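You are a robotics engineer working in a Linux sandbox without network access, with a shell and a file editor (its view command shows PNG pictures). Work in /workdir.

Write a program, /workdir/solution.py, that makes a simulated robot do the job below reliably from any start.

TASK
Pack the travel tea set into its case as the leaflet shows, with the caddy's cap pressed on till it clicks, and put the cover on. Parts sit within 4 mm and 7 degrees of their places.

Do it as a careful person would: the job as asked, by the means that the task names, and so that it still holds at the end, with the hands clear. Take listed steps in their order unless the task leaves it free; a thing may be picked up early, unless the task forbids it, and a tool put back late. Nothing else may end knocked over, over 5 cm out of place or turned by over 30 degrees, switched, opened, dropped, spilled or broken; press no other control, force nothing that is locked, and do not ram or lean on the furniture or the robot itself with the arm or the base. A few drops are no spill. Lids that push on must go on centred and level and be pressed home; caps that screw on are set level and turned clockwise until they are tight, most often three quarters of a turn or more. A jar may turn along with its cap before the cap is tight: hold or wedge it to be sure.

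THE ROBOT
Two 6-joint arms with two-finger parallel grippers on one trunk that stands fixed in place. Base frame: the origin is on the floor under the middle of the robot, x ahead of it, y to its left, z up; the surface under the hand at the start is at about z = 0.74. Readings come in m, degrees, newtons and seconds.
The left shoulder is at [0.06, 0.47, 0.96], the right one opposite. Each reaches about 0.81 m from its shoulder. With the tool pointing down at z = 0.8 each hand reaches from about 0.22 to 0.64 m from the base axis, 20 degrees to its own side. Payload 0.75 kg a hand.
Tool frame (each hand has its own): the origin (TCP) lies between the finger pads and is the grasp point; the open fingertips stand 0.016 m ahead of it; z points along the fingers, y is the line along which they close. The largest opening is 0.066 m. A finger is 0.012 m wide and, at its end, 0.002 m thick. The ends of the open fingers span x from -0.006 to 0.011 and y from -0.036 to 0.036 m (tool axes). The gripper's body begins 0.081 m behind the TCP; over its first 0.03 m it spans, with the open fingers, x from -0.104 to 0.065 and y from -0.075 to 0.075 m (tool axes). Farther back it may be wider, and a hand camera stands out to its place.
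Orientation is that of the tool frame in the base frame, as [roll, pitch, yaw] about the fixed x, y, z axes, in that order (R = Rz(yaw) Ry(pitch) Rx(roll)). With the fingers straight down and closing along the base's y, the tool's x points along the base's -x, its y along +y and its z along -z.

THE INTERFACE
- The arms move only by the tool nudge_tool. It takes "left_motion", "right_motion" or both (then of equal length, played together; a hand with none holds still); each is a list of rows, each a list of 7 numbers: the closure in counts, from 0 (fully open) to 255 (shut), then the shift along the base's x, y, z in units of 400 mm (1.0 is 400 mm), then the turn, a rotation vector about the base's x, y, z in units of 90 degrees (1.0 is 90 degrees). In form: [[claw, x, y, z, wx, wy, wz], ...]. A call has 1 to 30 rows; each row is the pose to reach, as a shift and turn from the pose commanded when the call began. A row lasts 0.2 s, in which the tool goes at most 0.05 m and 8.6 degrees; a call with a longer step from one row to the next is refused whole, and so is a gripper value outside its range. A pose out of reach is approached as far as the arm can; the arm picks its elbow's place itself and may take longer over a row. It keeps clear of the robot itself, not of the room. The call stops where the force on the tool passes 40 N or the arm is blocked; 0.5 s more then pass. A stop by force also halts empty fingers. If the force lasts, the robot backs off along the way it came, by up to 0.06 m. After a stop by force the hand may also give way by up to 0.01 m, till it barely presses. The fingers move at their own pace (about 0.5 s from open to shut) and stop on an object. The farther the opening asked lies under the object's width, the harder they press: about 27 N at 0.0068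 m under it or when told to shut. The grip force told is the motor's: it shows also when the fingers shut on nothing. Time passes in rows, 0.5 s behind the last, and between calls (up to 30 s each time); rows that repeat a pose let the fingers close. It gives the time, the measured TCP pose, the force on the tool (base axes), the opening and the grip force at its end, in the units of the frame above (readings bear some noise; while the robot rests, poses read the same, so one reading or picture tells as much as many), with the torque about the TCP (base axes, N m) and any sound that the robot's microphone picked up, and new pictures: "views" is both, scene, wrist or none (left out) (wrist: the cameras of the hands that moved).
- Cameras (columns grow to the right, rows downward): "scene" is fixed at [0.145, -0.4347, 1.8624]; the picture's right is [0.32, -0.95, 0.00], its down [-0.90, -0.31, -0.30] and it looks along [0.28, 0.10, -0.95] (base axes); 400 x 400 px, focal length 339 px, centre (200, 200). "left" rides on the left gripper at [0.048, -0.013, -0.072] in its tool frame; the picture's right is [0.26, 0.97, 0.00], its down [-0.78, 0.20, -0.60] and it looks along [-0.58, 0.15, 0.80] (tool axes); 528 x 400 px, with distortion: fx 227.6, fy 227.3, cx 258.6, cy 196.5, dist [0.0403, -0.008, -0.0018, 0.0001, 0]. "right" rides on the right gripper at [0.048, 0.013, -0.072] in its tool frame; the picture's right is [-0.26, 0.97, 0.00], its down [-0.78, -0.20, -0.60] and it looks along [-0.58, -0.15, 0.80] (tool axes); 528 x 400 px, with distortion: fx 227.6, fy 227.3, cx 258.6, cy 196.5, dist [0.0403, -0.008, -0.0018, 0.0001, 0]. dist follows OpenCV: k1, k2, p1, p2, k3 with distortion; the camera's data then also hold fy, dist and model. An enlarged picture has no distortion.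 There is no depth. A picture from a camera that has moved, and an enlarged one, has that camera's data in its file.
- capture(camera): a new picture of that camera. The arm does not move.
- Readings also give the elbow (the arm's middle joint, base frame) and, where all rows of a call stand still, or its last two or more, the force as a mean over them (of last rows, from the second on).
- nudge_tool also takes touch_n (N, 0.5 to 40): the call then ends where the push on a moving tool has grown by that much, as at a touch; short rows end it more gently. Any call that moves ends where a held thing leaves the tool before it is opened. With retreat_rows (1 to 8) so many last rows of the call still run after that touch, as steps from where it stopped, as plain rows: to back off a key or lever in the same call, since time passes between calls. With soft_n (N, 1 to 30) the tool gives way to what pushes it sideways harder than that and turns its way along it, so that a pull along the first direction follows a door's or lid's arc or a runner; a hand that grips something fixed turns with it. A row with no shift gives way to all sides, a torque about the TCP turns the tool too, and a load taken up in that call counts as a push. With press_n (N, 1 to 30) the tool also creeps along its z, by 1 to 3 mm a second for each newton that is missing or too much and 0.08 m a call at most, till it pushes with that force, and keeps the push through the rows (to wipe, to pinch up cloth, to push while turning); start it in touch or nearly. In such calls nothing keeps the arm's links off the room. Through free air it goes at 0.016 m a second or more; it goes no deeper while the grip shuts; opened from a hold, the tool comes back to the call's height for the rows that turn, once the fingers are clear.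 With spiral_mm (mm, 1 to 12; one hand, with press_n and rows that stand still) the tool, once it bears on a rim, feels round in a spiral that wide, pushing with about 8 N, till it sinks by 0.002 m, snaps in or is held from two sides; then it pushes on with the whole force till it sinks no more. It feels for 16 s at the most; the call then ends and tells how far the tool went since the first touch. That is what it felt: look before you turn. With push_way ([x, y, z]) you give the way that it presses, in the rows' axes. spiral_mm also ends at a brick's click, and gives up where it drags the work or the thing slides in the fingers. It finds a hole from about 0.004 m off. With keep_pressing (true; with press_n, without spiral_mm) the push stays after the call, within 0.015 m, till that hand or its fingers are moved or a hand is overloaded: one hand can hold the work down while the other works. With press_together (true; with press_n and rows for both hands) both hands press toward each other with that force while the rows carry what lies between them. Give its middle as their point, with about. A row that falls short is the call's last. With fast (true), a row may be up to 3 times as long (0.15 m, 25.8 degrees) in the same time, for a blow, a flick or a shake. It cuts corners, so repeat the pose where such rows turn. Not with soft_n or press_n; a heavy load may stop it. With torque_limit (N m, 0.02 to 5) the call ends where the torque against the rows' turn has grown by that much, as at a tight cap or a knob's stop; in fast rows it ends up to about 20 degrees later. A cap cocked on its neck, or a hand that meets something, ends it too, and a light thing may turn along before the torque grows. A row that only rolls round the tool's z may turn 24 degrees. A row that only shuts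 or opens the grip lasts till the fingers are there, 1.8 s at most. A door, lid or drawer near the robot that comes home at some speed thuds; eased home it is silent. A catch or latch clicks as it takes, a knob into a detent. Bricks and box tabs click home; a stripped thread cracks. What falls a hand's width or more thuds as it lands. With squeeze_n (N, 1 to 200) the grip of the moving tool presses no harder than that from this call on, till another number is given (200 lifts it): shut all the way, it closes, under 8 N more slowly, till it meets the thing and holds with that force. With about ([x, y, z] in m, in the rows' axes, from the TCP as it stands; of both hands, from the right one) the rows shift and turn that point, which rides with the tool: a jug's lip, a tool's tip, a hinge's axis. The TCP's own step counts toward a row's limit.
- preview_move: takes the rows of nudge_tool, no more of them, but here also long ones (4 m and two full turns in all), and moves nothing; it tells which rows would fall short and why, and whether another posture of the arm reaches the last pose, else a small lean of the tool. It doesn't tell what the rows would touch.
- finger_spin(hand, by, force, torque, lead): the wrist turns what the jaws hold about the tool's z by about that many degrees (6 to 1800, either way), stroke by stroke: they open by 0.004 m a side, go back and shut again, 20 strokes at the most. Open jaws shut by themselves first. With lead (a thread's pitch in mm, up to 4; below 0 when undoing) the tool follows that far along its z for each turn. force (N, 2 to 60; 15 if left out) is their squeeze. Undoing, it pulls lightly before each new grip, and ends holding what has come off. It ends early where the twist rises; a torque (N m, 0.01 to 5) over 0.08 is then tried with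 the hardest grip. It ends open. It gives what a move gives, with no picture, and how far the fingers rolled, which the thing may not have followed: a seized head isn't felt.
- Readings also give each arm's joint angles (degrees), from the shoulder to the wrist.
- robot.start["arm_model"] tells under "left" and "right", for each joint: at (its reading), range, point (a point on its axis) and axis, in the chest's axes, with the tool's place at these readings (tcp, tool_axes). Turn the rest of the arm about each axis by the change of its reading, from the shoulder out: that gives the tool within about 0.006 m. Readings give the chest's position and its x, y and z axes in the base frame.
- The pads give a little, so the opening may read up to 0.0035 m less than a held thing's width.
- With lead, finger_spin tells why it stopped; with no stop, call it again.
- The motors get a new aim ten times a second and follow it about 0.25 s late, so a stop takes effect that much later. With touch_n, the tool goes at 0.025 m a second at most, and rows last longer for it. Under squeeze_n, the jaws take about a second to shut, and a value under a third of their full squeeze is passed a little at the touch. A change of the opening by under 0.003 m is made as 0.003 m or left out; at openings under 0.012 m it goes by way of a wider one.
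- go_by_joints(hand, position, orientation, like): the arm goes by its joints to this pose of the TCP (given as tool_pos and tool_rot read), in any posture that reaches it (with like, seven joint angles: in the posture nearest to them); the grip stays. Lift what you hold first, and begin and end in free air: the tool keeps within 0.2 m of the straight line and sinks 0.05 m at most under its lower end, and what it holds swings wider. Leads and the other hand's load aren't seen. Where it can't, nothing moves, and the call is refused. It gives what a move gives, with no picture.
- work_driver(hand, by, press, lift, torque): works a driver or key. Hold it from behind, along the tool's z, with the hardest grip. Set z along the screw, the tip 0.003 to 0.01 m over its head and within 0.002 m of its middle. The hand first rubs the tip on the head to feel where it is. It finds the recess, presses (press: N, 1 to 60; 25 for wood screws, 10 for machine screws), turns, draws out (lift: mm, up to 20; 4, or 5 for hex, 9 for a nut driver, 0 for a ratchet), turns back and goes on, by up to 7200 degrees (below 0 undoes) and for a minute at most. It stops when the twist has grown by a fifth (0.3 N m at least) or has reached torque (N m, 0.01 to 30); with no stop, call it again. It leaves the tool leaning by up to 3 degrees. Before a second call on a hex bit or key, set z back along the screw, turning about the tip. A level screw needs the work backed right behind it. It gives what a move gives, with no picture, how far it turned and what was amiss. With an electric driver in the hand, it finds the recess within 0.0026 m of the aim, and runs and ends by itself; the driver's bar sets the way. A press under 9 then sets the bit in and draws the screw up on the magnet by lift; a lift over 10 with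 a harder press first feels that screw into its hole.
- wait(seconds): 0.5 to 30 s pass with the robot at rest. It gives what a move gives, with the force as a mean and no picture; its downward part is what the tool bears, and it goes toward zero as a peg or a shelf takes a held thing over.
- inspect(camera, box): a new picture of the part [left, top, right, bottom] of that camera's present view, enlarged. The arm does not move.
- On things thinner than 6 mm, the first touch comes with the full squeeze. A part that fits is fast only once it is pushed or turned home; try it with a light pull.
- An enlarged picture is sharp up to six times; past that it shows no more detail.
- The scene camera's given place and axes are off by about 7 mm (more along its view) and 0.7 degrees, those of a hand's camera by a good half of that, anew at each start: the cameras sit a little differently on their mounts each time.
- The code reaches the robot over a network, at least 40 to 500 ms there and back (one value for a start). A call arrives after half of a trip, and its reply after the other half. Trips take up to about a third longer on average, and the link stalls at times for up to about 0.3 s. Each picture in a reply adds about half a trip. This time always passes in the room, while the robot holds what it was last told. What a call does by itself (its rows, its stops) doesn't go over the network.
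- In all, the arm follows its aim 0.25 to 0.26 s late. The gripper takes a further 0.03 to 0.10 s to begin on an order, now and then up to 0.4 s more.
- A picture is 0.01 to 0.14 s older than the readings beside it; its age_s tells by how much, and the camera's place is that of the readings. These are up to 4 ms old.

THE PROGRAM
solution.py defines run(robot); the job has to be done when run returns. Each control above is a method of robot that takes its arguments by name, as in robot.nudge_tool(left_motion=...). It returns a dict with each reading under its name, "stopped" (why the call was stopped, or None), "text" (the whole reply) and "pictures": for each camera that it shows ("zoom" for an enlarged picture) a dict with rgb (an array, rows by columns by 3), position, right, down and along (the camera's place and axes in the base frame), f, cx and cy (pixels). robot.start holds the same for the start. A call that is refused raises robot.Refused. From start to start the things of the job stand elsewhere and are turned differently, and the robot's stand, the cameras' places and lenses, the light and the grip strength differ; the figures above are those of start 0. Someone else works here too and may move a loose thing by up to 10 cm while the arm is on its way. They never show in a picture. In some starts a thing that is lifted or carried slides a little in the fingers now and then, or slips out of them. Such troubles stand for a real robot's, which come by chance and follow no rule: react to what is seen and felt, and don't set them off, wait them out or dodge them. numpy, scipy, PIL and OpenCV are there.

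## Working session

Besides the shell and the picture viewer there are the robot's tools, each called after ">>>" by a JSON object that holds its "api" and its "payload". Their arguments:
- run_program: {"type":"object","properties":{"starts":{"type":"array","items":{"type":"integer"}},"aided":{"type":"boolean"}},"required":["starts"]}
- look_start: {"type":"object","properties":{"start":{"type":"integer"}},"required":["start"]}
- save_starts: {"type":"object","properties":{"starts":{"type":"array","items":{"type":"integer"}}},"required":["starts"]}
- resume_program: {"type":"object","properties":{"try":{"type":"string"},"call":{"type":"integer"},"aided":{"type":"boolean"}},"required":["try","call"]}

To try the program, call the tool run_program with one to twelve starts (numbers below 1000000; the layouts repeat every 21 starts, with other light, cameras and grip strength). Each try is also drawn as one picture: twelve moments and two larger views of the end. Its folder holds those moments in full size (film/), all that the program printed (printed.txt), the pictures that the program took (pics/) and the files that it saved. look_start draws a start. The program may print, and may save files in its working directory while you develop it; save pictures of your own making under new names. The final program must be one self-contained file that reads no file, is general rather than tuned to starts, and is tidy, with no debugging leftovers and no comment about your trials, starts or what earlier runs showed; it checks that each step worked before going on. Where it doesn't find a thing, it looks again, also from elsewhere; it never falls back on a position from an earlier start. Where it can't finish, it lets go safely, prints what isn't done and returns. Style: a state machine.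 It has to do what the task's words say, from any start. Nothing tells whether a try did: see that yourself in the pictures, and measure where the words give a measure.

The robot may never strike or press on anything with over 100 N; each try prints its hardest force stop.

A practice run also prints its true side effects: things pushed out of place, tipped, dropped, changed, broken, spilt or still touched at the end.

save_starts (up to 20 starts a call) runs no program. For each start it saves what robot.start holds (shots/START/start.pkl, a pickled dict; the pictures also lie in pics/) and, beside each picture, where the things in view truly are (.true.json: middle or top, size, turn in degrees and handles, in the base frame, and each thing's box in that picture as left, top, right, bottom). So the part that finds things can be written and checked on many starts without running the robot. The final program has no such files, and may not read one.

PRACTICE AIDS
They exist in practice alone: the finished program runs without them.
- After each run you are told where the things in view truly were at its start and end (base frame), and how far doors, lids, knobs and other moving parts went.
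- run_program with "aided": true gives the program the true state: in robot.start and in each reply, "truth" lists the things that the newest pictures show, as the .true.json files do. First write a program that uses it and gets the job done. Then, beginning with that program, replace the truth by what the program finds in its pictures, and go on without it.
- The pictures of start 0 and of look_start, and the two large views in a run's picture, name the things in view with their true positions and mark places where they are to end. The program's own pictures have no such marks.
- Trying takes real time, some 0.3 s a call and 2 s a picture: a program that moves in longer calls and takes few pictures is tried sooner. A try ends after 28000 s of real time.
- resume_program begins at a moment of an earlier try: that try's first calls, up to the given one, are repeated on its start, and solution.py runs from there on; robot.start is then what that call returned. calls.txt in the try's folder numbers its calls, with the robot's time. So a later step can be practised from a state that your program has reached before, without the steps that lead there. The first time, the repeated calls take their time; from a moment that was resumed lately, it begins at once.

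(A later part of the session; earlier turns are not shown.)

```bash
cd /workdir; cat src/a_core.py src/b_shapes.py
```

```text
"""Pack the travel tea set into its case in the leaflet's order and put the cover on.

The hand cameras fit the edges of known shapes. The same fits calibrate both arms, so that
things can be set down to about a millimetre. A state machine (see Job) takes each part from
where it lies to its place, by way of a free spot on the table where one arm cannot do both.
"""
import collections
import copy
import dataclasses
import functools
import itertools

import cv2
import numpy as np
from scipy.linalg import block_diag
from scipy.spatial import ConvexHull
from scipy.spatial.transform import Rotation

MM = 1e-3
DEG = np.pi / 180
UP = np.array([0.0, 0.0, 1.0])
HANDS = ("left", "right")
inv = np.linalg.inv
norm = np.linalg.norm


# ---------------------------------------------------------------- poses

def pose(rotation=None, position=(0.0, 0.0, 0.0)):
    """A 4 x 4 pose, or a stack of them."""
    rotation = np.eye(3) if rotation is None else np.asarray(rotation)
    position = np.asarray(position, float)
    T = np.zeros(np.broadcast_shapes(rotation.shape[:-2], position.shape[:-1]) + (4, 4))
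    T[..., :3, :3], T[..., :3, 3], T[..., 3, 3] = rotation, position, 1.0
    return T


def turn(axis, angle):
    """Rotation about the x, y or z axis (0, 1, 2) by an angle or an array of angles."""
    c, s = np.cos(angle), np.sin(angle)
    i, j = (axis + 1) % 3, (axis + 2) % 3
    R = np.zeros(np.shape(angle) + (3, 3))
    R[..., axis, axis], R[..., i, i], R[..., j, j], R[..., j, i], R[..., i, j] = 1.0, c, c, s, -s
    return R


def exp6(x):
    """The pose for a shift and a rotation vector."""
    return pose(Rotation.from_rotvec(x[..., 3:]).as_matrix(), x[..., :3])


def log6(T):
    """The shift and the rotation vector of a pose."""
    return np.r_[T[:3, 3], Rotation.from_matrix(T[:3, :3]).as_rotvec()]


def apply(T, points):
    """Points carried by a pose, or by each of a stack of poses."""
    return points @ np.swapaxes(T[..., :3, :3], -1, -2) + (T[..., None, :3, 3] if T.ndim > 2 else T[:3, 3])


def shifted(T, by):
    T = T.copy()
    T[..., :3, 3] += by
    return T


def unit(v):
    return v / (norm(v, axis=-1, keepdims=True) + 1e-12)


def capped(v, length):
    return unit(v) * min(norm(v), length)


def heading(T):
    return np.arctan2(T[1, 0], T[0, 0])


def lean(T):
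    """Angle between a pose's z axis and the vertical."""
    return np.arccos(np.clip(T[..., 2, 2], -1.0, 1.0))


def levelled(T):
    """The pose after the smallest turn that sets its z axis upright."""
    axis = np.cross(T[:3, 2], UP)
    axis = unit(axis) if norm(axis) > 1e-9 else T[:3, 0]
    return pose(Rotation.from_rotvec(axis * lean(T)).as_matrix() @ T[:3, :3], T[:3, 3])


def pointing(azimuth, tilt=0.0, roll=0.0):
    """Tool rotation with the fingers leaning from straight down toward an azimuth."""
    return turn(2, azimuth) @ turn(1, np.pi - tilt) @ turn(2, roll)


def between(A, B, count):
    """Poses on the straight way from A to B, A left out."""
    share = np.arange(1, count + 1)[:, None] / count
    rotvec = Rotation.from_matrix(B[:3, :3] @ A[:3, :3].T).as_rotvec()
    return pose(Rotation.from_rotvec(share * rotvec).as_matrix() @ A[:3, :3],
                A[:3, 3] + share * (B[:3, 3] - A[:3, 3]))


def spread(shift, tilt, spin=None, rise=None):
    """Standard deviations of a pose in its own axes, from millimetres and degrees."""
    return np.array([shift * MM, shift * MM, (shift if rise is None else rise) * MM,
                     tilt * DEG, tilt * DEG, (tilt if spin is None else spin) * DEG])


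def twists(axes, points, T):
    """How a pose moves, in its own axes, when turned about each of some axes."""
    return np.c_[np.cross(axes, T[:3, 3] - points) @ T[:3, :3], axes @ T[:3, :3]].T


def frame_twists(frame, T):
    """How a pose moves, in its own axes, when shifted along and turned about a frame's axes."""
    slides = np.r_[T[:3, :3].T @ frame[:3, :3], np.zeros((3, 3))]
    return np.c_[slides, twists(frame[:3, :3].T, frame[:3, 3], T)]


# ---------------------------------------------------------------- arm kinematics

UPPER_ARM, FOREARM, HAND_LENGTH, ELBOW_SET = 0.30594, 0.3, 0.1997, np.arctan2(0.06, 0.3)
REACH = 0.6  # from the shoulder to the wrist
# Plans keep within these joint angles; corrections may pass them by the slack.
JOINT_LOW = np.array([-110, -70, 27.3, -110, 14, -168]) * DEG
JOINT_HIGH = np.array([110, 71.2, 160, 110, 120, 168]) * DEG
JOINT_SLACK = np.array([5, 5, 6.5, 10, 6, 6]) * DEG


def chain(base, q):
    """Tool pose, joint axes and points on them for waist, shoulder, elbow and three wrist angles."""
    q = np.moveaxis(np.asarray(q), -1, 0)
    shoulder, waist = base[:3, 3], base[:3, :3] @ turn(2, q[0])
    elbow = shoulder + UPPER_ARM * (waist @ turn(1, q[1] + ELBOW_SET))[..., 2]
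    forearm = waist @ turn(1, q[1] + q[2])
    wrist = elbow + FOREARM * forearm[..., 2]
    rolled = forearm @ turn(2, q[3])
    R = rolled @ turn(1, q[4]) @ turn(2, q[5])
    axes = [waist[..., 2], waist[..., 1], waist[..., 1], forearm[..., 2], rolled[..., 1], R[..., 2]]
    points = [shoulder + 0 * elbow, shoulder + 0 * elbow, elbow, wrist, wrist, wrist]
    return pose(R, wrist + HAND_LENGTH * R[..., 2]), np.stack(axes, -2), np.stack(points, -2)


def joints(base, T):
    """Elbow-up joint angles for tool poses; a pose out of reach gives a straight elbow."""
    T = inv(base) @ T
    R = T[..., :3, :3]
    d = T[..., :3, 3] - HAND_LENGTH * R[..., 2]
    far = norm(d, axis=-1)
    waist = np.arctan2(d[..., 1], d[..., 0])
    bend = np.arccos(np.clip((far ** 2 - UPPER_ARM ** 2 - FOREARM ** 2) / (2 * UPPER_ARM * FOREARM), -1, 1))
    upper = (np.arctan2(norm(d[..., :2], axis=-1), d[..., 2])
             - np.arctan2(FOREARM * np.sin(bend), UPPER_ARM + FOREARM * np.cos(bend)))
    M = np.swapaxes(turn(2, waist) @ turn(1, upper + bend), -1, -2) @ R
    return np.stack([waist, upper - ELBOW_SET, bend + ELBOW_SET, np.arctan2(M[..., 1, 2], M[..., 0, 2]),
                     np.arccos(np.clip(M[..., 2, 2], -1, 1)), np.arctan2(M[..., 2, 1], -M[..., 2, 0])], -1)


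# ---------------------------------------------------------------- shapes (given in millimetres)

class Convex:
    """A convex solid: the hull of 3-D corners, or an (r, z) profile turned about the z axis."""

    def __init__(self, corners):
        corners = np.array(corners, float) * MM
        self.round = corners.shape[1] == 2
        if self.round:
            a = np.arange(64) * np.pi / 32
            r, z = corners[:, :1], corners[:, 1:]
            self.points = np.stack([r * np.cos(a), r * np.sin(a), z + 0 * a], -1).reshape(-1, 3)
            corners = np.r_[corners, corners * [-1, 1]]
        else:
            self.points = corners
        planes = np.unique(ConvexHull(corners).equations.round(7), axis=0)
        self.planes = planes[planes[:, 0] >= 0] if self.round else planes

    def gap(self, P):
        """Distance of points from the surface, negative inside."""
        if self.round:
            P = np.stack([np.hypot(P[..., 0], P[..., 1]), P[..., 2]], -1)
        return (P @ self.planes[:, :-1].T + self.planes[:, -1]).max(-1)

    def outline(self, eye, count):
        """Points and tangents of the silhouette as seen from an eye."""
        rays = self.points - eye
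        along = unit(rays.mean(0))
        across = unit(np.cross(along, [0.31, 0.57, 0.76]))
        flat = rays @ np.stack([across, np.cross(along, across)], 1) / np.maximum(rays @ along, MM)[:, None]
        ring = cv2.convexHull((flat * 1000).astype(np.float32), returnPoints=False)[:, 0]
        ring = np.r_[ring, ring[0]]
        length = np.r_[0, np.cumsum(norm(np.diff(flat[ring], axis=0), axis=1))]
        at = (np.arange(count) + 0.5) / count * length[-1]
        i = np.searchsorted(length, at) - 1
        a, b = self.points[ring[i]], self.points[ring[i + 1]]
        return a + ((at - length[i]) / (length[i + 1] - length[i]))[:, None] * (b - a), unit(b - a)


def box(x, y, z):
    return Convex(list(itertools.product(x, y, z)))


def circle(r, z, count=40, centre=(0, 0), ridge=0.0):
    """Edge samples: point, tangent, and the half width of a bright band
    (0 for a plain edge, below 0 for one that is brighter on its right)."""
    a = (np.arange(count) + 0.5) * 2 * np.pi / count
    c, s, o = np.cos(a), np.sin(a), np.zeros(count)
    return np.stack([(centre[0] + r * c) * MM, (centre[1] + r * s) * MM, o + z * MM, -s, c, o, o + ridge * MM], 1)


def lip(edges, eye):
    """Edges with each bright band, taken as a round lip, given by its silhouettes from an eye."""
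    bands = np.concatenate([edges[edges[:, 6] > 0] * [1, 1, 1, way, way, way, 1] for way in (-1, 1)])
    across = unit(np.cross(bands[:, 3:6], bands[:, :3] - eye))
    shown = across[:, 2] > np.where((across * bands[:, :3])[:, :2].sum(1) > 0, -0.2, 0.15)
    bands = np.c_[bands[:, :3] + bands[:, 6:] * across, bands[:, 3:6], -bands[:, 6]]
    return np.r_[edges[edges[:, 6] <= 0], bands[shown]]


def signed(edges, way):
    """The edges of an outline that is brighter outside (way 1) or inside (way -1), seen from above."""
    return edges * [1, 1, 1, way, way, way, 0] - [0, 0, 0, 0, 0, 0, MM]


def line(a, b, step=6.0):
    """Edge samples from one point to another."""
    a, b = np.array(a, float), np.array(b, float)
    count = max(2, int(norm(b - a) / step))
    share = (np.arange(count)[:, None] + 0.5) / count
    return np.c_[(a + share * (b - a)) * MM, np.tile(np.r_[unit(b - a), 0.0], (count, 1))]


def rectangle(x, y, z, step=6.0, centre=(0, 0), corner=0.0):
    """The sides of a rectangle, but for some length at each corner."""
    ends = np.array([(centre[0] + i * x, centre[1] + j * y, z) for i, j in ((-1, -1), (1, -1), (1, 1), (-1, 1))])
    return np.concatenate([line(a + corner * unit(b - a), b - corner * unit(b - a), step)
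                           for a, b in zip(np.roll(ends, 1, 0), ends)])


def band(r, z, out, up, *paints, count=16, centre=(0, 0)):
    """A colour patch: points on a circle, their normals, and the paints that they may show."""
    rows = circle(r, z, count, centre)
    return rows[:, :3], unit(np.c_[out * rows[:, 4], -out * rows[:, 3], np.full(count, up)]), paints


def spots(points, *paints, normal=UP):
    """A colour patch of single points."""
    points = np.array(list(points), float) * MM
    return points, np.tile(normal, (len(points), 1)), paints


def frame(x, y, z, *paints, step=40.0, out=0.0):
    """A colour patch along a rectangle."""
    rows = rectangle(x, y, z, step)
    return rows[:, :3], unit(np.c_[out * rows[:, 4], -out * rows[:, 3], np.ones(len(rows))]), paints


class Shape:
    """Convex pieces, the edges drawn on them, the silhouettes that are edges too (piece, samples,
    lowest and highest z), and the colour patches. Seen from close by, or fallen over, a thing may
    show finer edges, and the paint under its foot. A hollow thing hides its own edges only behind its walls."""

    def __init__(self, pieces, edges=(), outlines=(), patches=(), fine=None, walls=None, sole=None):
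        self.pieces, self.patches, self.round, self.contents = pieces, patches, pieces[0].round, []
        self.sole = [band(12, 0, 0, -1, sole, count=8)] if sole else []
        self.walls = Shape(walls) if walls else self
        self.points = np.concatenate([piece.points for piece in pieces])
        self.outlines = [(pieces[i], *rest) for i, *rest in outlines]
        self.edges = np.concatenate(edges) if edges else np.zeros((0, 7))
        self.fine = np.concatenate(fine) if fine else self.edges
        low, high = self.points.min(0), self.points.max(0)
        self.middle, self.height = (low + high) / 2, high[2]
        self.corners = np.array([self.middle] + list(itertools.product(*zip(low, high))))
        self.size = norm(self.points - self.middle, axis=1).max()
        self.radius = norm(self.points[:, :2], axis=1).max()

    def gap(self, P):
        return np.min([piece.gap(P) for piece in self.pieces], axis=0)


# A colour is log green, log red less that, and log blue less that, all against the fingers' grey.
# A paint is a mean colour and its standard deviations.
TINTS = np.float32([[0, 1, 0], [1, -1, -1], [0, 0, 1]])
PAINTS = {name: np.float32(values) for name, values in {
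    "table": (1.0, -0.12, -0.07, 0.22, 0.025, 0.025), "wood": (1.35, 0.165, -0.32, 0.17, 0.035, 0.065),
    "foam": (1.1, 0.03, -0.01, 0.15, 0.02, 0.02), "paper": (1.58, 0.0, 0.0, 0.14, 0.025, 0.025),
    "wicker": (1.05, 0.2, -0.33, 0.22, 0.045, 0.07), "cloth": (0.7, 0.25, -0.1, 0.36, 0.27, 0.2),
    "handle": (0.6, 0.2, -0.1, 0.29, 0.06, 0.055), "rim": (1.46, 0.02, -0.085, 0.15, 0.035, 0.035),
    "green": (1.04, -0.06, -0.24, 0.12, 0.04, 0.04), "green inside": (0.92, -0.15, -0.15, 0.16, 0.025, 0.025),
    "blue": (0.42, -0.06, 0.21, 0.17, 0.08, 0.08), "blue inside": (0.9, -0.05, 0.025, 0.15, 0.015, 0.02),
    "white": (1.08, 0.04, -0.09, 0.14, 0.055, 0.05), "white inside": (0.95, 0.0, -0.018, 0.16, 0.015, 0.02),
    "black": (0.0, 0.19, -0.3, 0.22, 0.04, 0.06), "black inside": (-0.35, 0.2, -0.18, 0.25, 0.075, 0.09),
    "clay": (0.2, 0.56, -0.29, 0.12, 0.04, 0.04), "clay inside": (-0.4, 0.51, -0.17, 0.22, 0.1, 0.075),
    "cream": (1.19, 0.085, -0.21, 0.12, 0.025, 0.03), "cream inside": (0.68, 0.05, -0.175, 0.24, 0.022, 0.045),
    "foil": (1.25, 0.1, -0.4, 0.29, 0.055, 0.13), "label": (0.1, 0.85, -0.28, 0.2, 0.13, 0.075),
    "tin": (1.45, 0.0, -0.025, 0.24, 0.03, 0.032), "tin side": (0.58, 0.16, -0.3, 0.15, 0.1, 0.1),
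    "steel": (1.5, -0.025, 0.025, 0.32, 0.03, 0.035), "steel inside": (0.92, -0.03, 0.055, 0.25, 0.016, 0.02),
    "mesh": (0.72, 0.08, -0.2, 0.16, 0.1, 0.09), "lid": (0.87, 0.335, -0.09, 0.12, 0.04, 0.04),
    "scoop": (0.56, 0.28, -0.33, 0.18, 0.05, 0.11), "mesh lit": (1.0, -0.03, 0.0, 0.42, 0.07, 0.09),
    "dull foil": (0.72, 0.125, -0.48, 0.2, 0.04, 0.07), "glare": (1.85, -0.04, 0.0, 0.16, 0.04, 0.06),
    "bare clay": (0.75, 0.4, -0.25, 0.3, 0.07, 0.06), "steel lit": (1.2, -0.03, 0.03, 0.55, 0.045, 0.055),
    "dull tin": (1.1, 0.01, -0.03, 0.27, 0.022, 0.025), "dark tin": (0.05, 0.03, -0.06, 0.22, 0.025, 0.035),
    "table in tin": (0.42, -0.07, -0.09, 0.16, 0.025, 0.028),
}.items()}
# A side that is turned upward catches more light.
LIT = np.float32([0.25, 0, 0, 0.15, 0.01, 0.01])
PAINTS = {name + " lit": values + LIT for name, values in PAINTS.items()} | PAINTS
GROUND, MIRRORED = ("table", "wood", "foam"), ("table in tin", "tin side")


def vessel(profile, rim, thick, inside, outside, sole=None):
    """An open pot with a round lip, which is centred level with its profile's last point."""
    top, wide = profile[-1][1], max(r for r, _ in profile)
    return Shape([Convex(profile)], [circle(rim + 0.2, top + 0.4, 56, ridge=1.6)], [(0, 64, 3.0, top - 3.0)],
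                 [band(0.6 * rim, top, 0, 1, inside, count=8), band(rim, top + 0.4, 0, 1, "rim"),
                  band(wide - 1, np.tile([0.35, 0.55, 0.75], 10) * top, 1, -0.2, outside, count=30),
                  band(wide + 8, 0, 1, 0.3, *GROUND)], fine=[circle(rim, top, 56, ridge=thick)], sole=sole)


def cup(inside, outside):
    return vessel([(14, 0), (18.45, 4.5), (20.75, 9), (22, 15), (23.6, 33)], 21.85, 1.05, inside, outside)


def scoop():
    """A trough with open ends. Its sections are (y, z) points of one half."""
    def trough(section, *sides):
        return Convex([(x, side * y, z) for x in (-53, 53) for side in sides for y, z in section])

    hull = [(0, 0), (4, 0.6), (8, 2.7), (10.4, 7), (10.9, 11), (10.9, 14.3)]
    bed = [(0, 0), (4, 0.6), (8, 2.7), (6.5, 5.5), (0, 2.7)]
    wall = [(8, 2.7), (10.9, 9), (10.9, 14.3), (8.05, 14.3), (6.5, 5.5)]
    end = [((0, 2.7), (3.3, 3.1)), ((3.3, 3.1), (6.5, 5.5)), ((6.5, 5.5), (8.05, 11)), ((8.05, 14.3), (10.9, 14.3))]
    edges = [line((-52, y, 14.3), (52, y, 14.3), 4) for y in (-10.9, -8.05, 8.05, 10.9)]
    edges += [line((x, side * a[0], a[1]), (x, side * b[0], b[1]), 1.2)
              for x in (-53, 53) for side in (-1, 1) for a, b in end]
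    patches = [spots(itertools.product(range(-30, 31, 12), (-5, 5), [8]), "scoop"),
               spots(itertools.product((-47, 47), (-5, 0, 5), [6]), "scoop"),
               frame(62, 21, 4, *GROUND, step=14, out=0.5)]
    return Shape([trough(hull, -1, 1)], edges, [(0, 90, -1, 13.8)], patches,
                 walls=[trough(part, side) for side in (-1, 1) for part in (bed, wall)])


def leaflet():
    """A folded card that stands like a tent, with its face toward -x."""
    def face(places):
        return spots([(-96.5 + 0.364 * z, y, z) for y, z in places], "paper", normal=(-0.94, 0, 0.34))

    beside = [(-108, y, 0) for y in range(-200, 201, 25)] + [(x, y, 0) for x in (-90, -70) for y in (-230, 230)]
    patches = [face(itertools.product(range(-195, 196, 30), (8, 50))),
               face(itertools.product((-200, 200), range(20, 200, 30))), spots(beside, "table")]
    tent = Convex([(x, y, z) for y in (-210, 210) for x, z in ((-96.5, 0), (96.5, 0), (0, 265))])
    return Shape([tent], patches=patches)


PARTS = {
    "scoop": scoop(),
    "green cup": cup("green inside", "green"),
    "blue cup": cup("blue inside", "blue"),
    "white cup": cup("white inside", "white"),
    "black cup": cup("black inside", "black"),
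    "pot": vessel([(21, 0), (27.7, 6), (29.55, 11), (30, 17), (29.75, 30), (28.45, 44.9)],
                  26.95, 1.05, "clay inside", "clay", "bare clay"),
    "pitcher": vessel([(19, 0), (24.6, 6), (26.45, 11), (27.05, 17), (26.35, 35), (24.95, 59.1)],
                      23.8, 1.2, "cream inside", "cream"),
    "caddy": Shape(
        [Convex([(21.55, 0), (22.55, 1), (22.55, 50), (21.55, 51)]), Convex([(20.1, 51), (20.1, 61.5), (18.8, 62.4)])],
        [circle(18.8, 62.4), circle(22.55, 43.5), circle(22.55, 7.5)], [(0, 56, -1, 49), (1, 40, 54, 62)],
        [band(12, 63, 0, 1, "foil", "dull foil", "glare"), band(22.5, 36, 1, 0, "label"), band(22.5, 14, 1, 0, "label"),
         band(31, 0, 1, 0.3, *GROUND)], sole="steel lit"),
    "cap": Shape(
        [Convex([(22.7, -0.3), (22.7, 14.35), (21.25, 16)])], [circle(21.25, 16, 56)], [(0, 56, -1, 13.8)],
        [band(18, 16, 0, 1, "tin"), band(8, 16, 0, 1, "tin", count=6), band(23, 7, 1, 0, *MIRRORED),
         band(31, 0, 1, 0.6, *GROUND)],
        fine=[circle(21.25, 16, 56), circle(22.7, 14.35, 56), circle(22.7, -0.3, 44), circle(20.4, -0.3, 44)]),
    "infuser": Shape(
        [Convex([(26.9, 25.3), (26.9, 36.6)]), Convex([(21, 0), (23.1, 2), (23.1, 25.3)])],
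        [circle(26.9, 36.6, 56), circle(23.5, 36.6, 56)], [(0, 56, 24, 35.5), (1, 48, -1, 24)],
        [band(14, 37, 0, 1, "steel inside", count=8), band(25, 37, 0, 1, "steel"), band(23, 14, 1, -0.4, "mesh"),
         band(34, 0, 1, 0.3, *GROUND)], sole="steel lit"),
    "lid": Shape(
        [Convex([(27.3, 7), (27.1, 9.2), (18, 12), (7, 14)]), Convex([(7.9, 13), (6.9, 25), (6.7, 26.8)]),
         Convex([(21, 0), (21, 7)])],
        [circle(27.1, 9.2, 60)], [(0, 72, 0, 30)],
        [band(23, 10, 0, 1, "lid"), band(12, 13, 0, 1, "lid", count=8), band(36, 2, 1, 0.8, *GROUND)],
        fine=[circle(27.1, 9.2, 60), circle(6.7, 26.8, 20)]),
}
CUPS, TALL = ("green cup", "blue cup", "white cup", "black cup"), ("pot", "pitcher", "caddy")

# The case as the leaflet shows it: heights of its foam and its floor, and x, y and radius of each pocket.
FOAM, FLOOR = 25.0, 10.0
POCKETS = {"green cup": (-102, -23.8, 23.3), "blue cup": (-34, -23.8, 23.3), "white cup": (34, -23.8, 23.3),
           "black cup": (102, -23.8, 23.3), "pot": (-88, 47, 31.45), "pitcher": (5, 47, 28.5), "caddy": (92, 47, 23.95)}
SLOT = (0, -71.5)
CASE = Shape(
    [box((-138.5, 138.5), (-93.5, 93.5), (0, FOAM)), box((-146, 146), (-101, 101), (0, FLOOR))],
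    [circle(r, FOAM, 32, (x, y)) for x, y, r in POCKETS.values()]
    + [rectangle(54.55, 12.85, FOAM, centre=SLOT), signed(rectangle(134.9, 89.8, FOAM + 1.1), 1)], [],
    [spots(itertools.product(range(-120, 121, 60), (-70, 8), [FOAM]), "foam"), frame(124, 82, FOAM, "foam"),
     spots([(x + i, y + j, FLOOR + 1) for x, y, _ in map(POCKETS.get, TALL)
            for i, j in ((-7, 0), (7, 0), (0, 7), (0, -7))], "wood"),
     frame(166, 121, 0, "table", "wood", out=0.5)])
COVER = Shape(
    [box((-144.1, 144.1), (-99.2, 99.2), (0, 86.8)), box((-54.2, 54.2), (-7.7, 7.7), (107, 118)),
     box((-46, 46), (-5, 5), (86.8, 107))],
    [rectangle(144.1, 99.2, 86.8, 8)], [(0, 150, -1, 86), (1, 60, 100, 130)],
    [frame(130, 85, 87, "wood", step=70), spots([(x, 0, 116) for x in range(-36, 37, 12)], "handle"),
     frame(165, 120, 0, "table", out=3.0), frame(80, 50, 87, "wood")])
BOARD = Shape(
    [box((-140, 140), (-160, 160), (0, 8))], [signed(rectangle(140, 160, 8), -1)], [],
    [frame(128, 148, 8, "wood"), frame(154, 174, 0, "table", out=0.3)])
BASKET = Shape(
    [Convex([(i * x, j * y, z) for i in (-1, 1) for j in (-1, 1) for x, y, z in ((200, 135, 0), (205, 140, 77))]),
     Convex([(i * x, j * y, z) for i in (-1, 1) for j in (-1, 1) for x, y, z in ((195, 130, 77), (170, 60, 138))])],
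    [signed(rectangle(205, 140, 75, 8, corner=20), -1)], [],
    [frame(199, 134, 72, "wicker"), frame(175, 110, 40, "wicker", "cloth"), frame(222, 157, 0, "table", out=2.0)],
    walls=[box((-150, 150), (-60, 60), (0, 100))])
LEAFLET = leaflet()

# Where each thing belongs: on what, at which place in that, and how far it has to go in.
SEATS = {"scoop": ("case", (*SLOT, 20.5), 5.5),
         **{name: ("case", (x, y, FLOOR), 16) for name, (x, y, _) in POCKETS.items()},
         "cap": ("caddy", (0, 0, 52.5), 10), "infuser": ("pot", (0, 0, 19.5), 26.5), "lid": ("infuser", (0, 0, 30), 7),
         "cover": ("case", (0, 0, FLOOR), 17)}
NESTED = ("infuser", "lid")

# A finger in the tool frame: the x of its middle, the z of its tip, and the corners of its blade and its flange.
PAD_X, TIP = 2.4, 17.0
BLADE = ((5.1, 0, TIP), (5.1, 2.5, TIP), (13.5, 17.5, -21), (27, 6, -47), (19, 25, -47), (22, 8, -75), (20, 27, -75))
FLANGE = ((11.5, -29.5), (16, -37), (17, -47), (17, -70))


def fingers(width):
    """Both fingers of a gripper that is open by a width (m), in the tool frame."""
    def corner(x, y, z):
        return PAD_X + x, side * (width / MM / 2 + y), z

    pieces, edges = [], []
    for side in (-1, 1):
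        pieces.append(Convex([corner(s * x, y, z) for s in (-1, 1) for x, y, z in BLADE]))
        pieces.append(Convex([corner(s * x, y, z) for s in (-1, 1) for y in (18, 37.5) for x, z in FLANGE]))
        edges += [line(corner(4, 0, TIP), corner(-4, 0, TIP), 1.0),
                  line(corner(5.1, 2.5, TIP), corner(13.45, 17.5, -21), 2.5),
                  line(corner(-5.1, 0, TIP), corner(-24.85, 5.5, -41), 3.5)]
    return Shape(pieces, edges)


class Body:
    """A thing in the room."""

    def __init__(self, name, shape, T):
        self.name, self.shape, self.T = name, shape, T

    @property
    def middle(self):
        return apply(self.T, self.shape.middle)

    def gap(self, P):
        return self.shape.gap(apply(inv(self.T), P))


def filled(places):
    """The case with parts at places in it: their edges count as its own, their colours stand for its pockets'."""
    shape = copy.copy(CASE)
    shape.contents = [Body(name, PARTS[name], T) for name, T in places.items() if name in PARTS]
    tops = [(apply(body.T, points), normals, paints) for body in shape.contents if body.name in ("scoop", *CUPS)
            for points, normals, paints in body.shape.patches[:1]]
    shape.patches = CASE.patches[:2] + tops + CASE.patches[3:]
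    return shape
```

```bash
cd /workdir; cat src/c_view.py; cat tools/lg.py tools/z9.py
```

```text
# ---------------------------------------------------------------- pictures and edge fitting

GAMMA, CLOSE_BY = 2.2, 0.15
LIP_LIGHT = np.float32([0.3, 0.45, 0.75])  # how much red, green and blue tell a lip from what is beside it


def camera_pose(picture):
    u, _, v = np.linalg.svd(np.stack([picture["right"], picture["down"], picture["along"]], 1))
    return pose(u @ v, picture["position"])


def read(image, uv):
    """An image's values at pixel places."""
    if uv.ndim == 2:
        return read(image, uv[None])[0]
    uv = uv.astype(np.float32)
    return cv2.remap(image, uv[..., 0], uv[..., 1], cv2.INTER_LINEAR)


class Shot:
    """A hand camera's picture, with the joint readings and the opening that go with it.
    play is how far the joints were off their readings in this one shot."""

    def __init__(self, arm, picture):
        self.arm, self.fingers, self.play, self.cached = arm, fingers(arm.width), np.zeros(6), (None, None)
        self.q = joints(arm.given_base, camera_pose(picture) @ inv(arm.given_mount))
        self.focal = np.float32([picture["f"], picture["fy"]])
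        self.centre = np.float32([picture["cx"], picture["cy"]]) - 0.5
        self.distortion = np.float32(picture["dist"])
        self.light = cv2.GaussianBlur(picture["rgb"].astype(np.float32) ** GAMMA, (0, 0), 0.7)
        self.colour, self.paints = np.log(self.light ** (1 / GAMMA) + 12) @ TINTS, {}
        self.open = np.zeros(self.light.shape[:2], np.uint8)
        self.open[2:-2, 2:-2] = 255

    @property
    def tool(self):
        q = self.q + self.arm.offset + self.play
        key = q.tobytes() + self.arm.base.tobytes()
        if key != self.cached[0]:
            self.cached = key, chain(self.arm.base, q)[0]
        return self.cached[1]

    @property
    def camera(self):
        return self.tool @ self.arm.mount

    def mask(self, shape, T):
        """Leave out the pixels that a shape hides, and return them."""
        mask = np.zeros_like(self.open)
        for piece in shape.pieces:
            hull = cv2.convexHull(self.pixels(apply(inv(self.camera) @ T, piece.points)).astype(np.float32))
            cv2.fillConvexPoly(mask, np.round(hull).astype(np.int32), 255)
        self.open[cv2.dilate(mask, np.ones((7, 7))) > 0] = 0
        return mask

    def mask_fingers(self):
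        """Leave out the fingers, and take their grey as the colour reference."""
        inside = self.colour[cv2.erode(self.mask(self.fingers, self.tool), np.ones((9, 9))) > 0]
        self.colour -= np.median(inside[inside[:, 0] <= np.percentile(inside[:, 0], 75)], axis=0)

    def painted(self, paints):
        """A picture of how well each pixel fits any of some paints (0 to 255)."""
        for name in set(paints) - set(self.paints):
            off = np.square((self.colour - PAINTS[name][:3]) / PAINTS[name][3:]) @ np.float32([1, 1, 1]) / 7
            self.paints[name] = (255 / (1 + off * off * off)).astype(np.uint8)
        return functools.reduce(np.maximum, (self.paints[name] for name in paints))

    def pixels(self, P):
        """Pixel places of points given in the camera's frame."""
        depth = np.maximum(P[..., 2], MM)
        x, y = np.clip(P[..., 0] / depth, -9, 9), np.clip(P[..., 1] / depth, -9, 9)
        k1, k2, p1, p2, k3 = self.distortion
        r = np.minimum(x * x + y * y, 3.0)
        gain = 1 + r * (k1 + r * (k2 + r * k3)) + 2 * p1 * y + 2 * p2 * x
        return np.stack([x * gain + p2 * r, y * gain + p1 * r], -1) * self.focal + self.centre

    def shows(self, points):
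        """Which points of the room lie in the open part of the picture."""
        uv = self.pixels(apply(inv(self.camera), points)).round().astype(int)
        return self.open[np.clip(uv[..., 1], 0, len(self.open) - 1), np.clip(uv[..., 0], 0, len(self.open[0]) - 1)] > 0

    def samples(self, shape, T, others):
        """A shape's visible drawn edges, and its silhouettes where they keep clear of those."""
        camera, fallen = self.camera, lean(T) > 35 * DEG
        seen, eye = inv(camera) @ T, apply(inv(T), camera[:3, 3])
        parts = [lip(shape.fine, eye) if fallen or norm(eye - shape.middle) < CLOSE_BY else shape.edges]
        for piece, count, low, high in shape.outlines:
            P, tangents = piece.outline(eye, count)
            parts.append(np.c_[P, tangents, np.zeros(count)][fallen | (P[:, 2] > low * MM) & (P[:, 2] < high * MM)])
        rows = np.concatenate(parts)
        some = np.flatnonzero(self.shows(apply(T, rows[:, :3])))
        some = some[~hidden(camera[:3, 3], apply(T, rows[some, :3]), [Body("", shape.walls, T)], -0.6 * MM)]
        P, drawn = apply(seen, rows[some, :3]), some < len(parts[0])
        uv = self.pixels(P)
        apart = norm(uv[:, None] - uv[drawn], axis=2).min(1, initial=np.inf)
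        rows = rows[some[drawn | (apart > 3 + 0.4 / np.maximum(P[:, 2], 0.05))]]
        return rows[~hidden(camera[:3, 3], apply(T, rows[:, :3]), others, 1.5 * MM)]

    def edges(self, shape, T, others):
        """A shape's visible edge samples: pixel, normal, band half width, and slope by pose."""
        inside = [Body(body.name, body.shape, T @ body.T) for body in shape.contents]
        rows = self.samples(shape, T, [*others, *inside])
        for body, placed in zip(shape.contents, inside):
            own = self.samples(body.shape, placed.T, [*others, Body("", shape, T), *(set(inside) - {placed})])
            rows = np.r_[rows, np.c_[apply(body.T, own[:, :3]), own[:, 3:6] @ body.T[:3, :3].T, own[:, 6]]]
        T = inv(self.camera) @ T
        P = apply(T, rows[:, :3])
        uv = self.pixels(P)
        tangent = unit(self.pixels(P + 1e-4 * rows[:, 3:6] @ T[:3, :3].T) - uv)
        normal = np.stack([tangent[:, 1], -tangent[:, 0]], 1)
        slope = np.stack([((self.pixels(P + 1e-5 * T[:3, k]) - uv) * normal).sum(1) / 1e-5 for k in range(3)], 1)
        return uv, normal, rows[:, 6] * norm(slope, axis=1), np.c_[slope, np.cross(rows[:, :3], slope)]

    def response(self, uv, normal, band, offsets):
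        """How much like an edge, or like a bright band, the picture is along each normal."""
        tangent = normal[:, None, ::-1] * [-1, 1]
        at = uv[:, None] + offsets[:, None] * normal[:, None]

        def colours(by):
            there = at + by[:, None, None] * normal[:, None]
            return sum(read(self.light, there + k * tangent) for k in (-1, 0, 1)) / 3

        reach = np.where(band > 0, band * 1.3 + 1.2, 1.0)
        before, after = colours(-reach), colours(reach)
        level = GAMMA * ((before + after).mean(1, keepdims=True) / 2 + 16 ** GAMMA)
        strength = norm((after - before) / level, axis=2)
        strength[(band[:, None] < 0) & ((after - before).sum(2) > 0)] *= 0.2
        if (band > 0).any():
            middle = (colours(-0.4 * band) + colours(0.4 * band)) / 2
            rise, fall = (np.maximum((middle - side) / level @ LIP_LIGHT, 0) for side in (before, after))
            strength = np.where(band[:, None] > 0, np.minimum(rise, fall) + 0.3 * np.sqrt(rise * fall), strength)
        sides = reach[:, None, None] * normal[:, None]
        return strength * (read(self.open, at - sides) > 250) * (read(self.open, at + sides) > 250)


def hidden(eye, P, bodies, margin):
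    """Which points lie behind any of the bodies, grown by a margin, as seen from an eye."""
    result = np.zeros(len(P), bool)
    far = norm(P - eye, axis=1)
    rays = (P - eye) / far[:, None]
    for body in bodies:
        middle = body.middle - eye
        nearest = rays @ middle
        half = np.sqrt(np.maximum((body.shape.size + 3 * MM) ** 2 - (middle @ middle - nearest ** 2), 0))
        end = np.minimum(nearest + half, far - (MM if margin < 0 else 5 * MM))
        some = np.flatnonzero((half > 0) & (end > nearest - half) & ~result)
        if len(some):
            at = end[some, None] - np.linspace(0, 1, 16) ** 1.7 * (end - nearest + half)[some, None]
            result[some] = body.gap(eye + rays[some, None] * at[..., None]).min(1) < margin
    return result


class Fit:
    """A shape's pose from the edges in some shots, searched within sigma of a start pose.

    sigma is in the shape's own axes, or in those of a pivot. information is the weight of the
    result and support the share of edges that agree with it.
    """

    DRAWS = np.random.default_rng(0).normal(size=(600, 6)) * np.linspace(0, 1.3, 600)[:, None] ** 0.5

    def __init__(self, shots, shape, start, sigma, others=(), pivot=None):
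        self.T, self.information, self.support, self.count = start, np.zeros((6, 6)), 0.0, 0
        self.root = frame_twists(start if pivot is None else pivot, start) * sigma
        for search in (2.2, 0.7, 0.0, 0.0):
            seen = [(shot, shot.edges(shape, self.T, others)) for shot in shots]
            seen = [(shot, edges) for shot, edges in seen if len(edges[0]) > 7]
            self.count = sum(len(edges[0]) for _, edges in seen)
            if self.count < 12:
                self.support = 0.0
                return
            J = np.concatenate([edges[3] for _, edges in seen])
            width = np.clip(search * np.percentile(norm(J @ self.root, axis=1), 80), 3.0, 30.0)
            offsets = np.arange(-np.ceil(width) - 1, np.ceil(width) + 1.1, 0.5)
            strength = np.concatenate([shot.response(*edges[:3], offsets) for shot, edges in seen]).astype(np.float32)
            starts = self._search(strength, offsets, J, self.root * search / 2.2) if width > 3.0 else []
            results = self._refine(strength, offsets, J, log6(inv(start) @ self.T), [np.zeros(6), *starts])
            _, x, self.information, self.support = max(results, key=lambda result: result[0])
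            self.T = self.T @ exp6(x)

    @property
    def merit(self):
        """The support, marked down where it rests on few samples."""
        return self.support * self.count / (self.count + 12)

    def _search(self, strength, offsets, J, root):
        """A few small pose changes that lay many samples on edges, by random search."""
        slopes, every, centres = 2 * (J @ root).T, np.arange(len(J)), np.zeros((1, 6))
        for scale in (1.0, 0.45, 0.2):
            merit = cv2.GaussianBlur(strength / (strength + 0.15), (0, 1), sigmaX=max(1.0, 0.33 * offsets[-1] * scale))
            trials = np.resize(centres, self.DRAWS.shape) + scale * self.DRAWS
            moves = trials @ slopes
            index = np.clip(np.round(moves - 2 * offsets[0]).astype(int), 0, len(offsets) - 1)
            score, chosen = merit[every, index].mean(1) - 0.001 * (trials ** 2).sum(1), []
            for _ in range(5):
                chosen.append(score.argmax())
                score[np.abs(moves - moves[chosen[-1]]).mean(1) < 0.3 * offsets[-1] * scale ** 0.5] = -np.inf
            centres = trials[chosen]
        return centres @ root.T

    def _refine(self, strength, offsets, J, strayed, starts):
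        """Robust least squares on the nearest strong edge of each sample. For each start it gives
        the result's merit, the pose change, its information and its support."""
        a, b, c = strength[:, :-2], strength[:, 1:-1], strength[:, 2:]
        peak = np.where((b >= a) & (b > c) & (b > 0.04) & (a > 0) & (c > 0), b / (b + 0.15), 0.0)
        place = offsets[1:-1] + 0.25 * np.clip((a - c) / np.minimum(a - 2 * b + c, -1e-6), -1, 1)
        stiffness, every = inv(self.root @ self.root.T), np.arange(len(J))
        blur = np.hypot(0.9, 0.3 * MM * norm(J[:, :3], axis=1))[:, None]
        place, J = place / blur, J / blur
        for x in starts:
            for tolerance in np.geomspace(max(1.5, offsets[-1] / 8), 1.2, 5):
                miss = place - (J @ x)[:, None]
                best = (peak ** 2 * np.exp(-0.5 * (miss / (1.5 * tolerance)) ** 2)).argmax(1)
                miss, found = miss[every, best], peak[every, best]
                weight = min(1.0, 60 / len(J)) / 0.5 ** 2 * found / (1 + (miss / tolerance) ** 2) ** 2
                information = J.T @ (J * weight[:, None])
                x = x + np.linalg.solve(information + stiffness, J.T @ (weight * miss) - stiffness @ (strayed + x))
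            support = float(np.mean(np.minimum(found / 0.4, 1) * np.exp(-0.5 * miss ** 2)))
            yield support - 0.002 * (strayed + x) @ stiffness @ (strayed + x), x, information, support


def agreement(shots, patch, poses, others, unseen):
    """For each pose, the share of a patch's visible points that show its paint, or unseen if none shows."""
    points, normals, paints, poses = np.float32(patch[0]), np.float32(patch[1]), patch[2], np.float32(poses)
    P, N = apply(poses, points), normals @ np.swapaxes(poses[:, :3, :3], 1, 2)
    middles, size = P.mean(1), norm(points - points.mean(0), axis=1).max()
    agreed, seen = np.zeros((2, len(poses)))
    for shot in shots:
        camera = shot.camera.astype(np.float32)
        C = (middles - camera[:3, 3]) @ camera[:3, :3]
        some = np.flatnonzero((np.abs(C[:, :2]) < C[:, 2:] * [1.2, 0.9] + 1.5 * size).all(1))
        if len(some):
            rays = P[some] - camera[:3, 3]
            far = np.einsum("ijk,ijk->ij", rays, rays)
            facing = -np.einsum("ijk,ijk->ij", rays, N[some]) / np.sqrt(far)
            uv = shot.pixels((rays.reshape(-1, 3) @ camera[:3, :3]).reshape(rays.shape))
            weight = (read(shot.open, uv) > 250) * np.clip(3 * facing - 0.3, 0, 1) / (0.3 + far / 0.09)
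            if others and weight.any():
                weight[weight > 0] *= ~hidden(camera[:3, 3], P[some][weight > 0], others, 1.5 * MM)
            agreed[some] += (weight * read(shot.painted(paints), uv)).mean(1) / 255
            seen[some] += weight.mean(1)
    return (agreed + 0.08 * unseen) / (seen + 0.08)


def likeness(shots, patches, poses, others=()):
    """For each pose, how well the colours in the shots agree with some patches (0 to 1).
    Of many poses, only the better ones are tried on the later patches."""
    score, left = np.ones(len(poses)), np.arange(len(poses))
    for later, patch in enumerate(patches):
        left = left[np.argsort(-score[left])[:max(300, len(left) // 5)]] if later else left
        for chunk in np.array_split(left, len(left) // 8000 + 1):
            score[chunk] *= agreement(shots, patch, poses[chunk], others, 0.45 if later else 0.25) + 0.05
    result = np.zeros(len(poses))
    result[left] = score[left] ** (1 / len(patches)) - 0.05
    return result


import sys,pickle,glob,io,json,os; from dev import *
def rundir(run): return f'/workdir/runs/{run}' if os.path.isdir(f'/workdir/runs/{run}') else sorted(glob.glob(f'/workdir/runs/{run}*'))[0]
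def load(run): return pickle.load(open(rundir(run)+'/log.pkl','rb'))
def thaw(data):
    class U(pickle.Unpickler):
        def find_class(s,m,n): return Exception if n=='Refused' else super().find_class(m,n)
        def persistent_load(s,k):
            a,b=k.split(':'); return SHAPES.get(b) if a=='shape' else getattr(sol,b) if a=='class' else None
    j=U(io.BytesIO(data)).load(); S=j.scene
    if S.packed: S.shapes=dict(SHAPES); S.shapes['case']=S.bodies['case'].shape=filled(S.packed)
    return j
class Run:
    def __init__(s,run):
        s.dir=rundir(run); s.log,s.snaps=load(run)
        fs=sorted(glob.glob(s.dir+'/pics/*.png'),key=lambda f:int(os.path.basename(f).split('_')[0]))
        fs=[f for f in fs if not os.path.basename(f).startswith('000')]
        s.files=dict(zip([i for i,e in enumerate(s.log) if e['name']=='capture'],fs))
    def picture(s,i):
        p=dict(list(s.log[i]['out']['pictures'].values())[0]); p['rgb']=cv2.imread(s.files[i])[...,::-1].copy(); return p
    def look(s,i):
        "job before look i, its focus, and the (masked) shot"
        focus,data=s.snaps['look',i]; job=thaw(data); p=s.picture(i); shot=Shot(job.arm,p); shot.rgb=p['rgb']; shot.play=job.arm.play.copy(); shot.mask_fingers()
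        return job,focus,shot
    def state(s,i,name=None): return thaw(next(v for k,v in s.snaps.items() if k[0]=='state' and k[1]==i and name in (None,k[2])))
    def truth(s,i): return s.log[i]['out'].get('truth')
def crop(shot,bodies,box=None,S=2.0,others=()):
    im=cv2.resize(shot.rgb,None,fx=S,fy=S,interpolation=cv2.INTER_CUBIC); im=np.uint8(255*(im/255.)**.8)
    for k,b in enumerate(bodies):
        for u in shot.edges(b.shape,b.T,others)[0]: cv2.circle(im,tuple(int(x) for x in np.round((u+.5)*S-.5)),1,[(255,0,255),(0,255,255),(0,255,0)][k%3],-1)
    return im if box is None else im[int(box[1]*S):int(box[3]*S),int(box[0]*S):int(box[2]*S)]
if __name__=='__main__':
    log,snaps=load(sys.argv[1]); a,b=int(sys.argv[2]),int(sys.argv[3])
    for i in range(a,min(b+1,len(log))):
        e=log[i]; o=e['out']
        if e['name']!='nudge_tool': print(i,e['name'],e['tag']); continue
        h='left' if 'left_motion' in e['args'] else 'right'; r=np.array(e['args'][h+'_motion'])
        print(i,e['tag'][:8],h[0],len(r),'d',(r[-1,1:4]*400).round(0),(r[-1,4:]*90).round(0),'p',(np.array(o[h+'_tool_pos'])*1e3).round(1),'q',np.array(o[h+'_joint angles'])[[0,1,3,4,5,6]].round(0),'f',np.array(o[h+'_contact_force']).round(0),'w%.1f'%(o[h+'_grip_width']*1e3),'STOP' if o['stopped'] else '',o.get('heard',''))
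# z9.py: replay the cap searches of a dev run with the present sources
from lg import *
cap=PARTS['cap']
for d in sorted(glob.glob('../runs/%s*'%sys.argv[1])):
    d=os.path.basename(d); R=Run(d); st=sorted((k for k in R.snaps if k[0]=='state'),key=lambda k:k[1]); keys=[k for k in R.snaps if k[0]=='state']; n=0
    for a,b in zip(keys,keys[1:]):
        if a[2]!='search': continue
        j=thaw(R.snaps[a])
        if j.name!='cap': continue
        looks=[k[1] for k in R.snaps if k[0]=='look' and a[1]<k[1]<=b[1] and k[1] in R.files]
        if not looks: continue
        n+=1
        if n>int(sys.argv[2]): break
        shots=[R.look(i)[2] for i in looks]; S=thaw(R.snaps[b]).scene; S.bodies['cap'].T=j.scene.bodies['cap'].T
        ts=[t for i in looks for t in R.truth(i) or [] if NAMES.get(t['name'])=='cap']
        area=around(j.body.middle,.16) if len(looks)<5 else WORKTOP
        t0=time.time(); S.find(shots,['cap'],area); T=S.bodies['cap'].T
        print(d,a[1],len(looks),'truth',(ts[-1]['centre'],ts[-1]['tilt']) if ts else None,'->','LOST' if 'cap' in S.lost else ((apply(T,cap.middle)-(ts[-1]['centre'] if ts else 0))/MM,round(lean(T)/DEG),T[:3,2].round(2)),'%.0fs'%(time.time()-t0),flush=True)
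```

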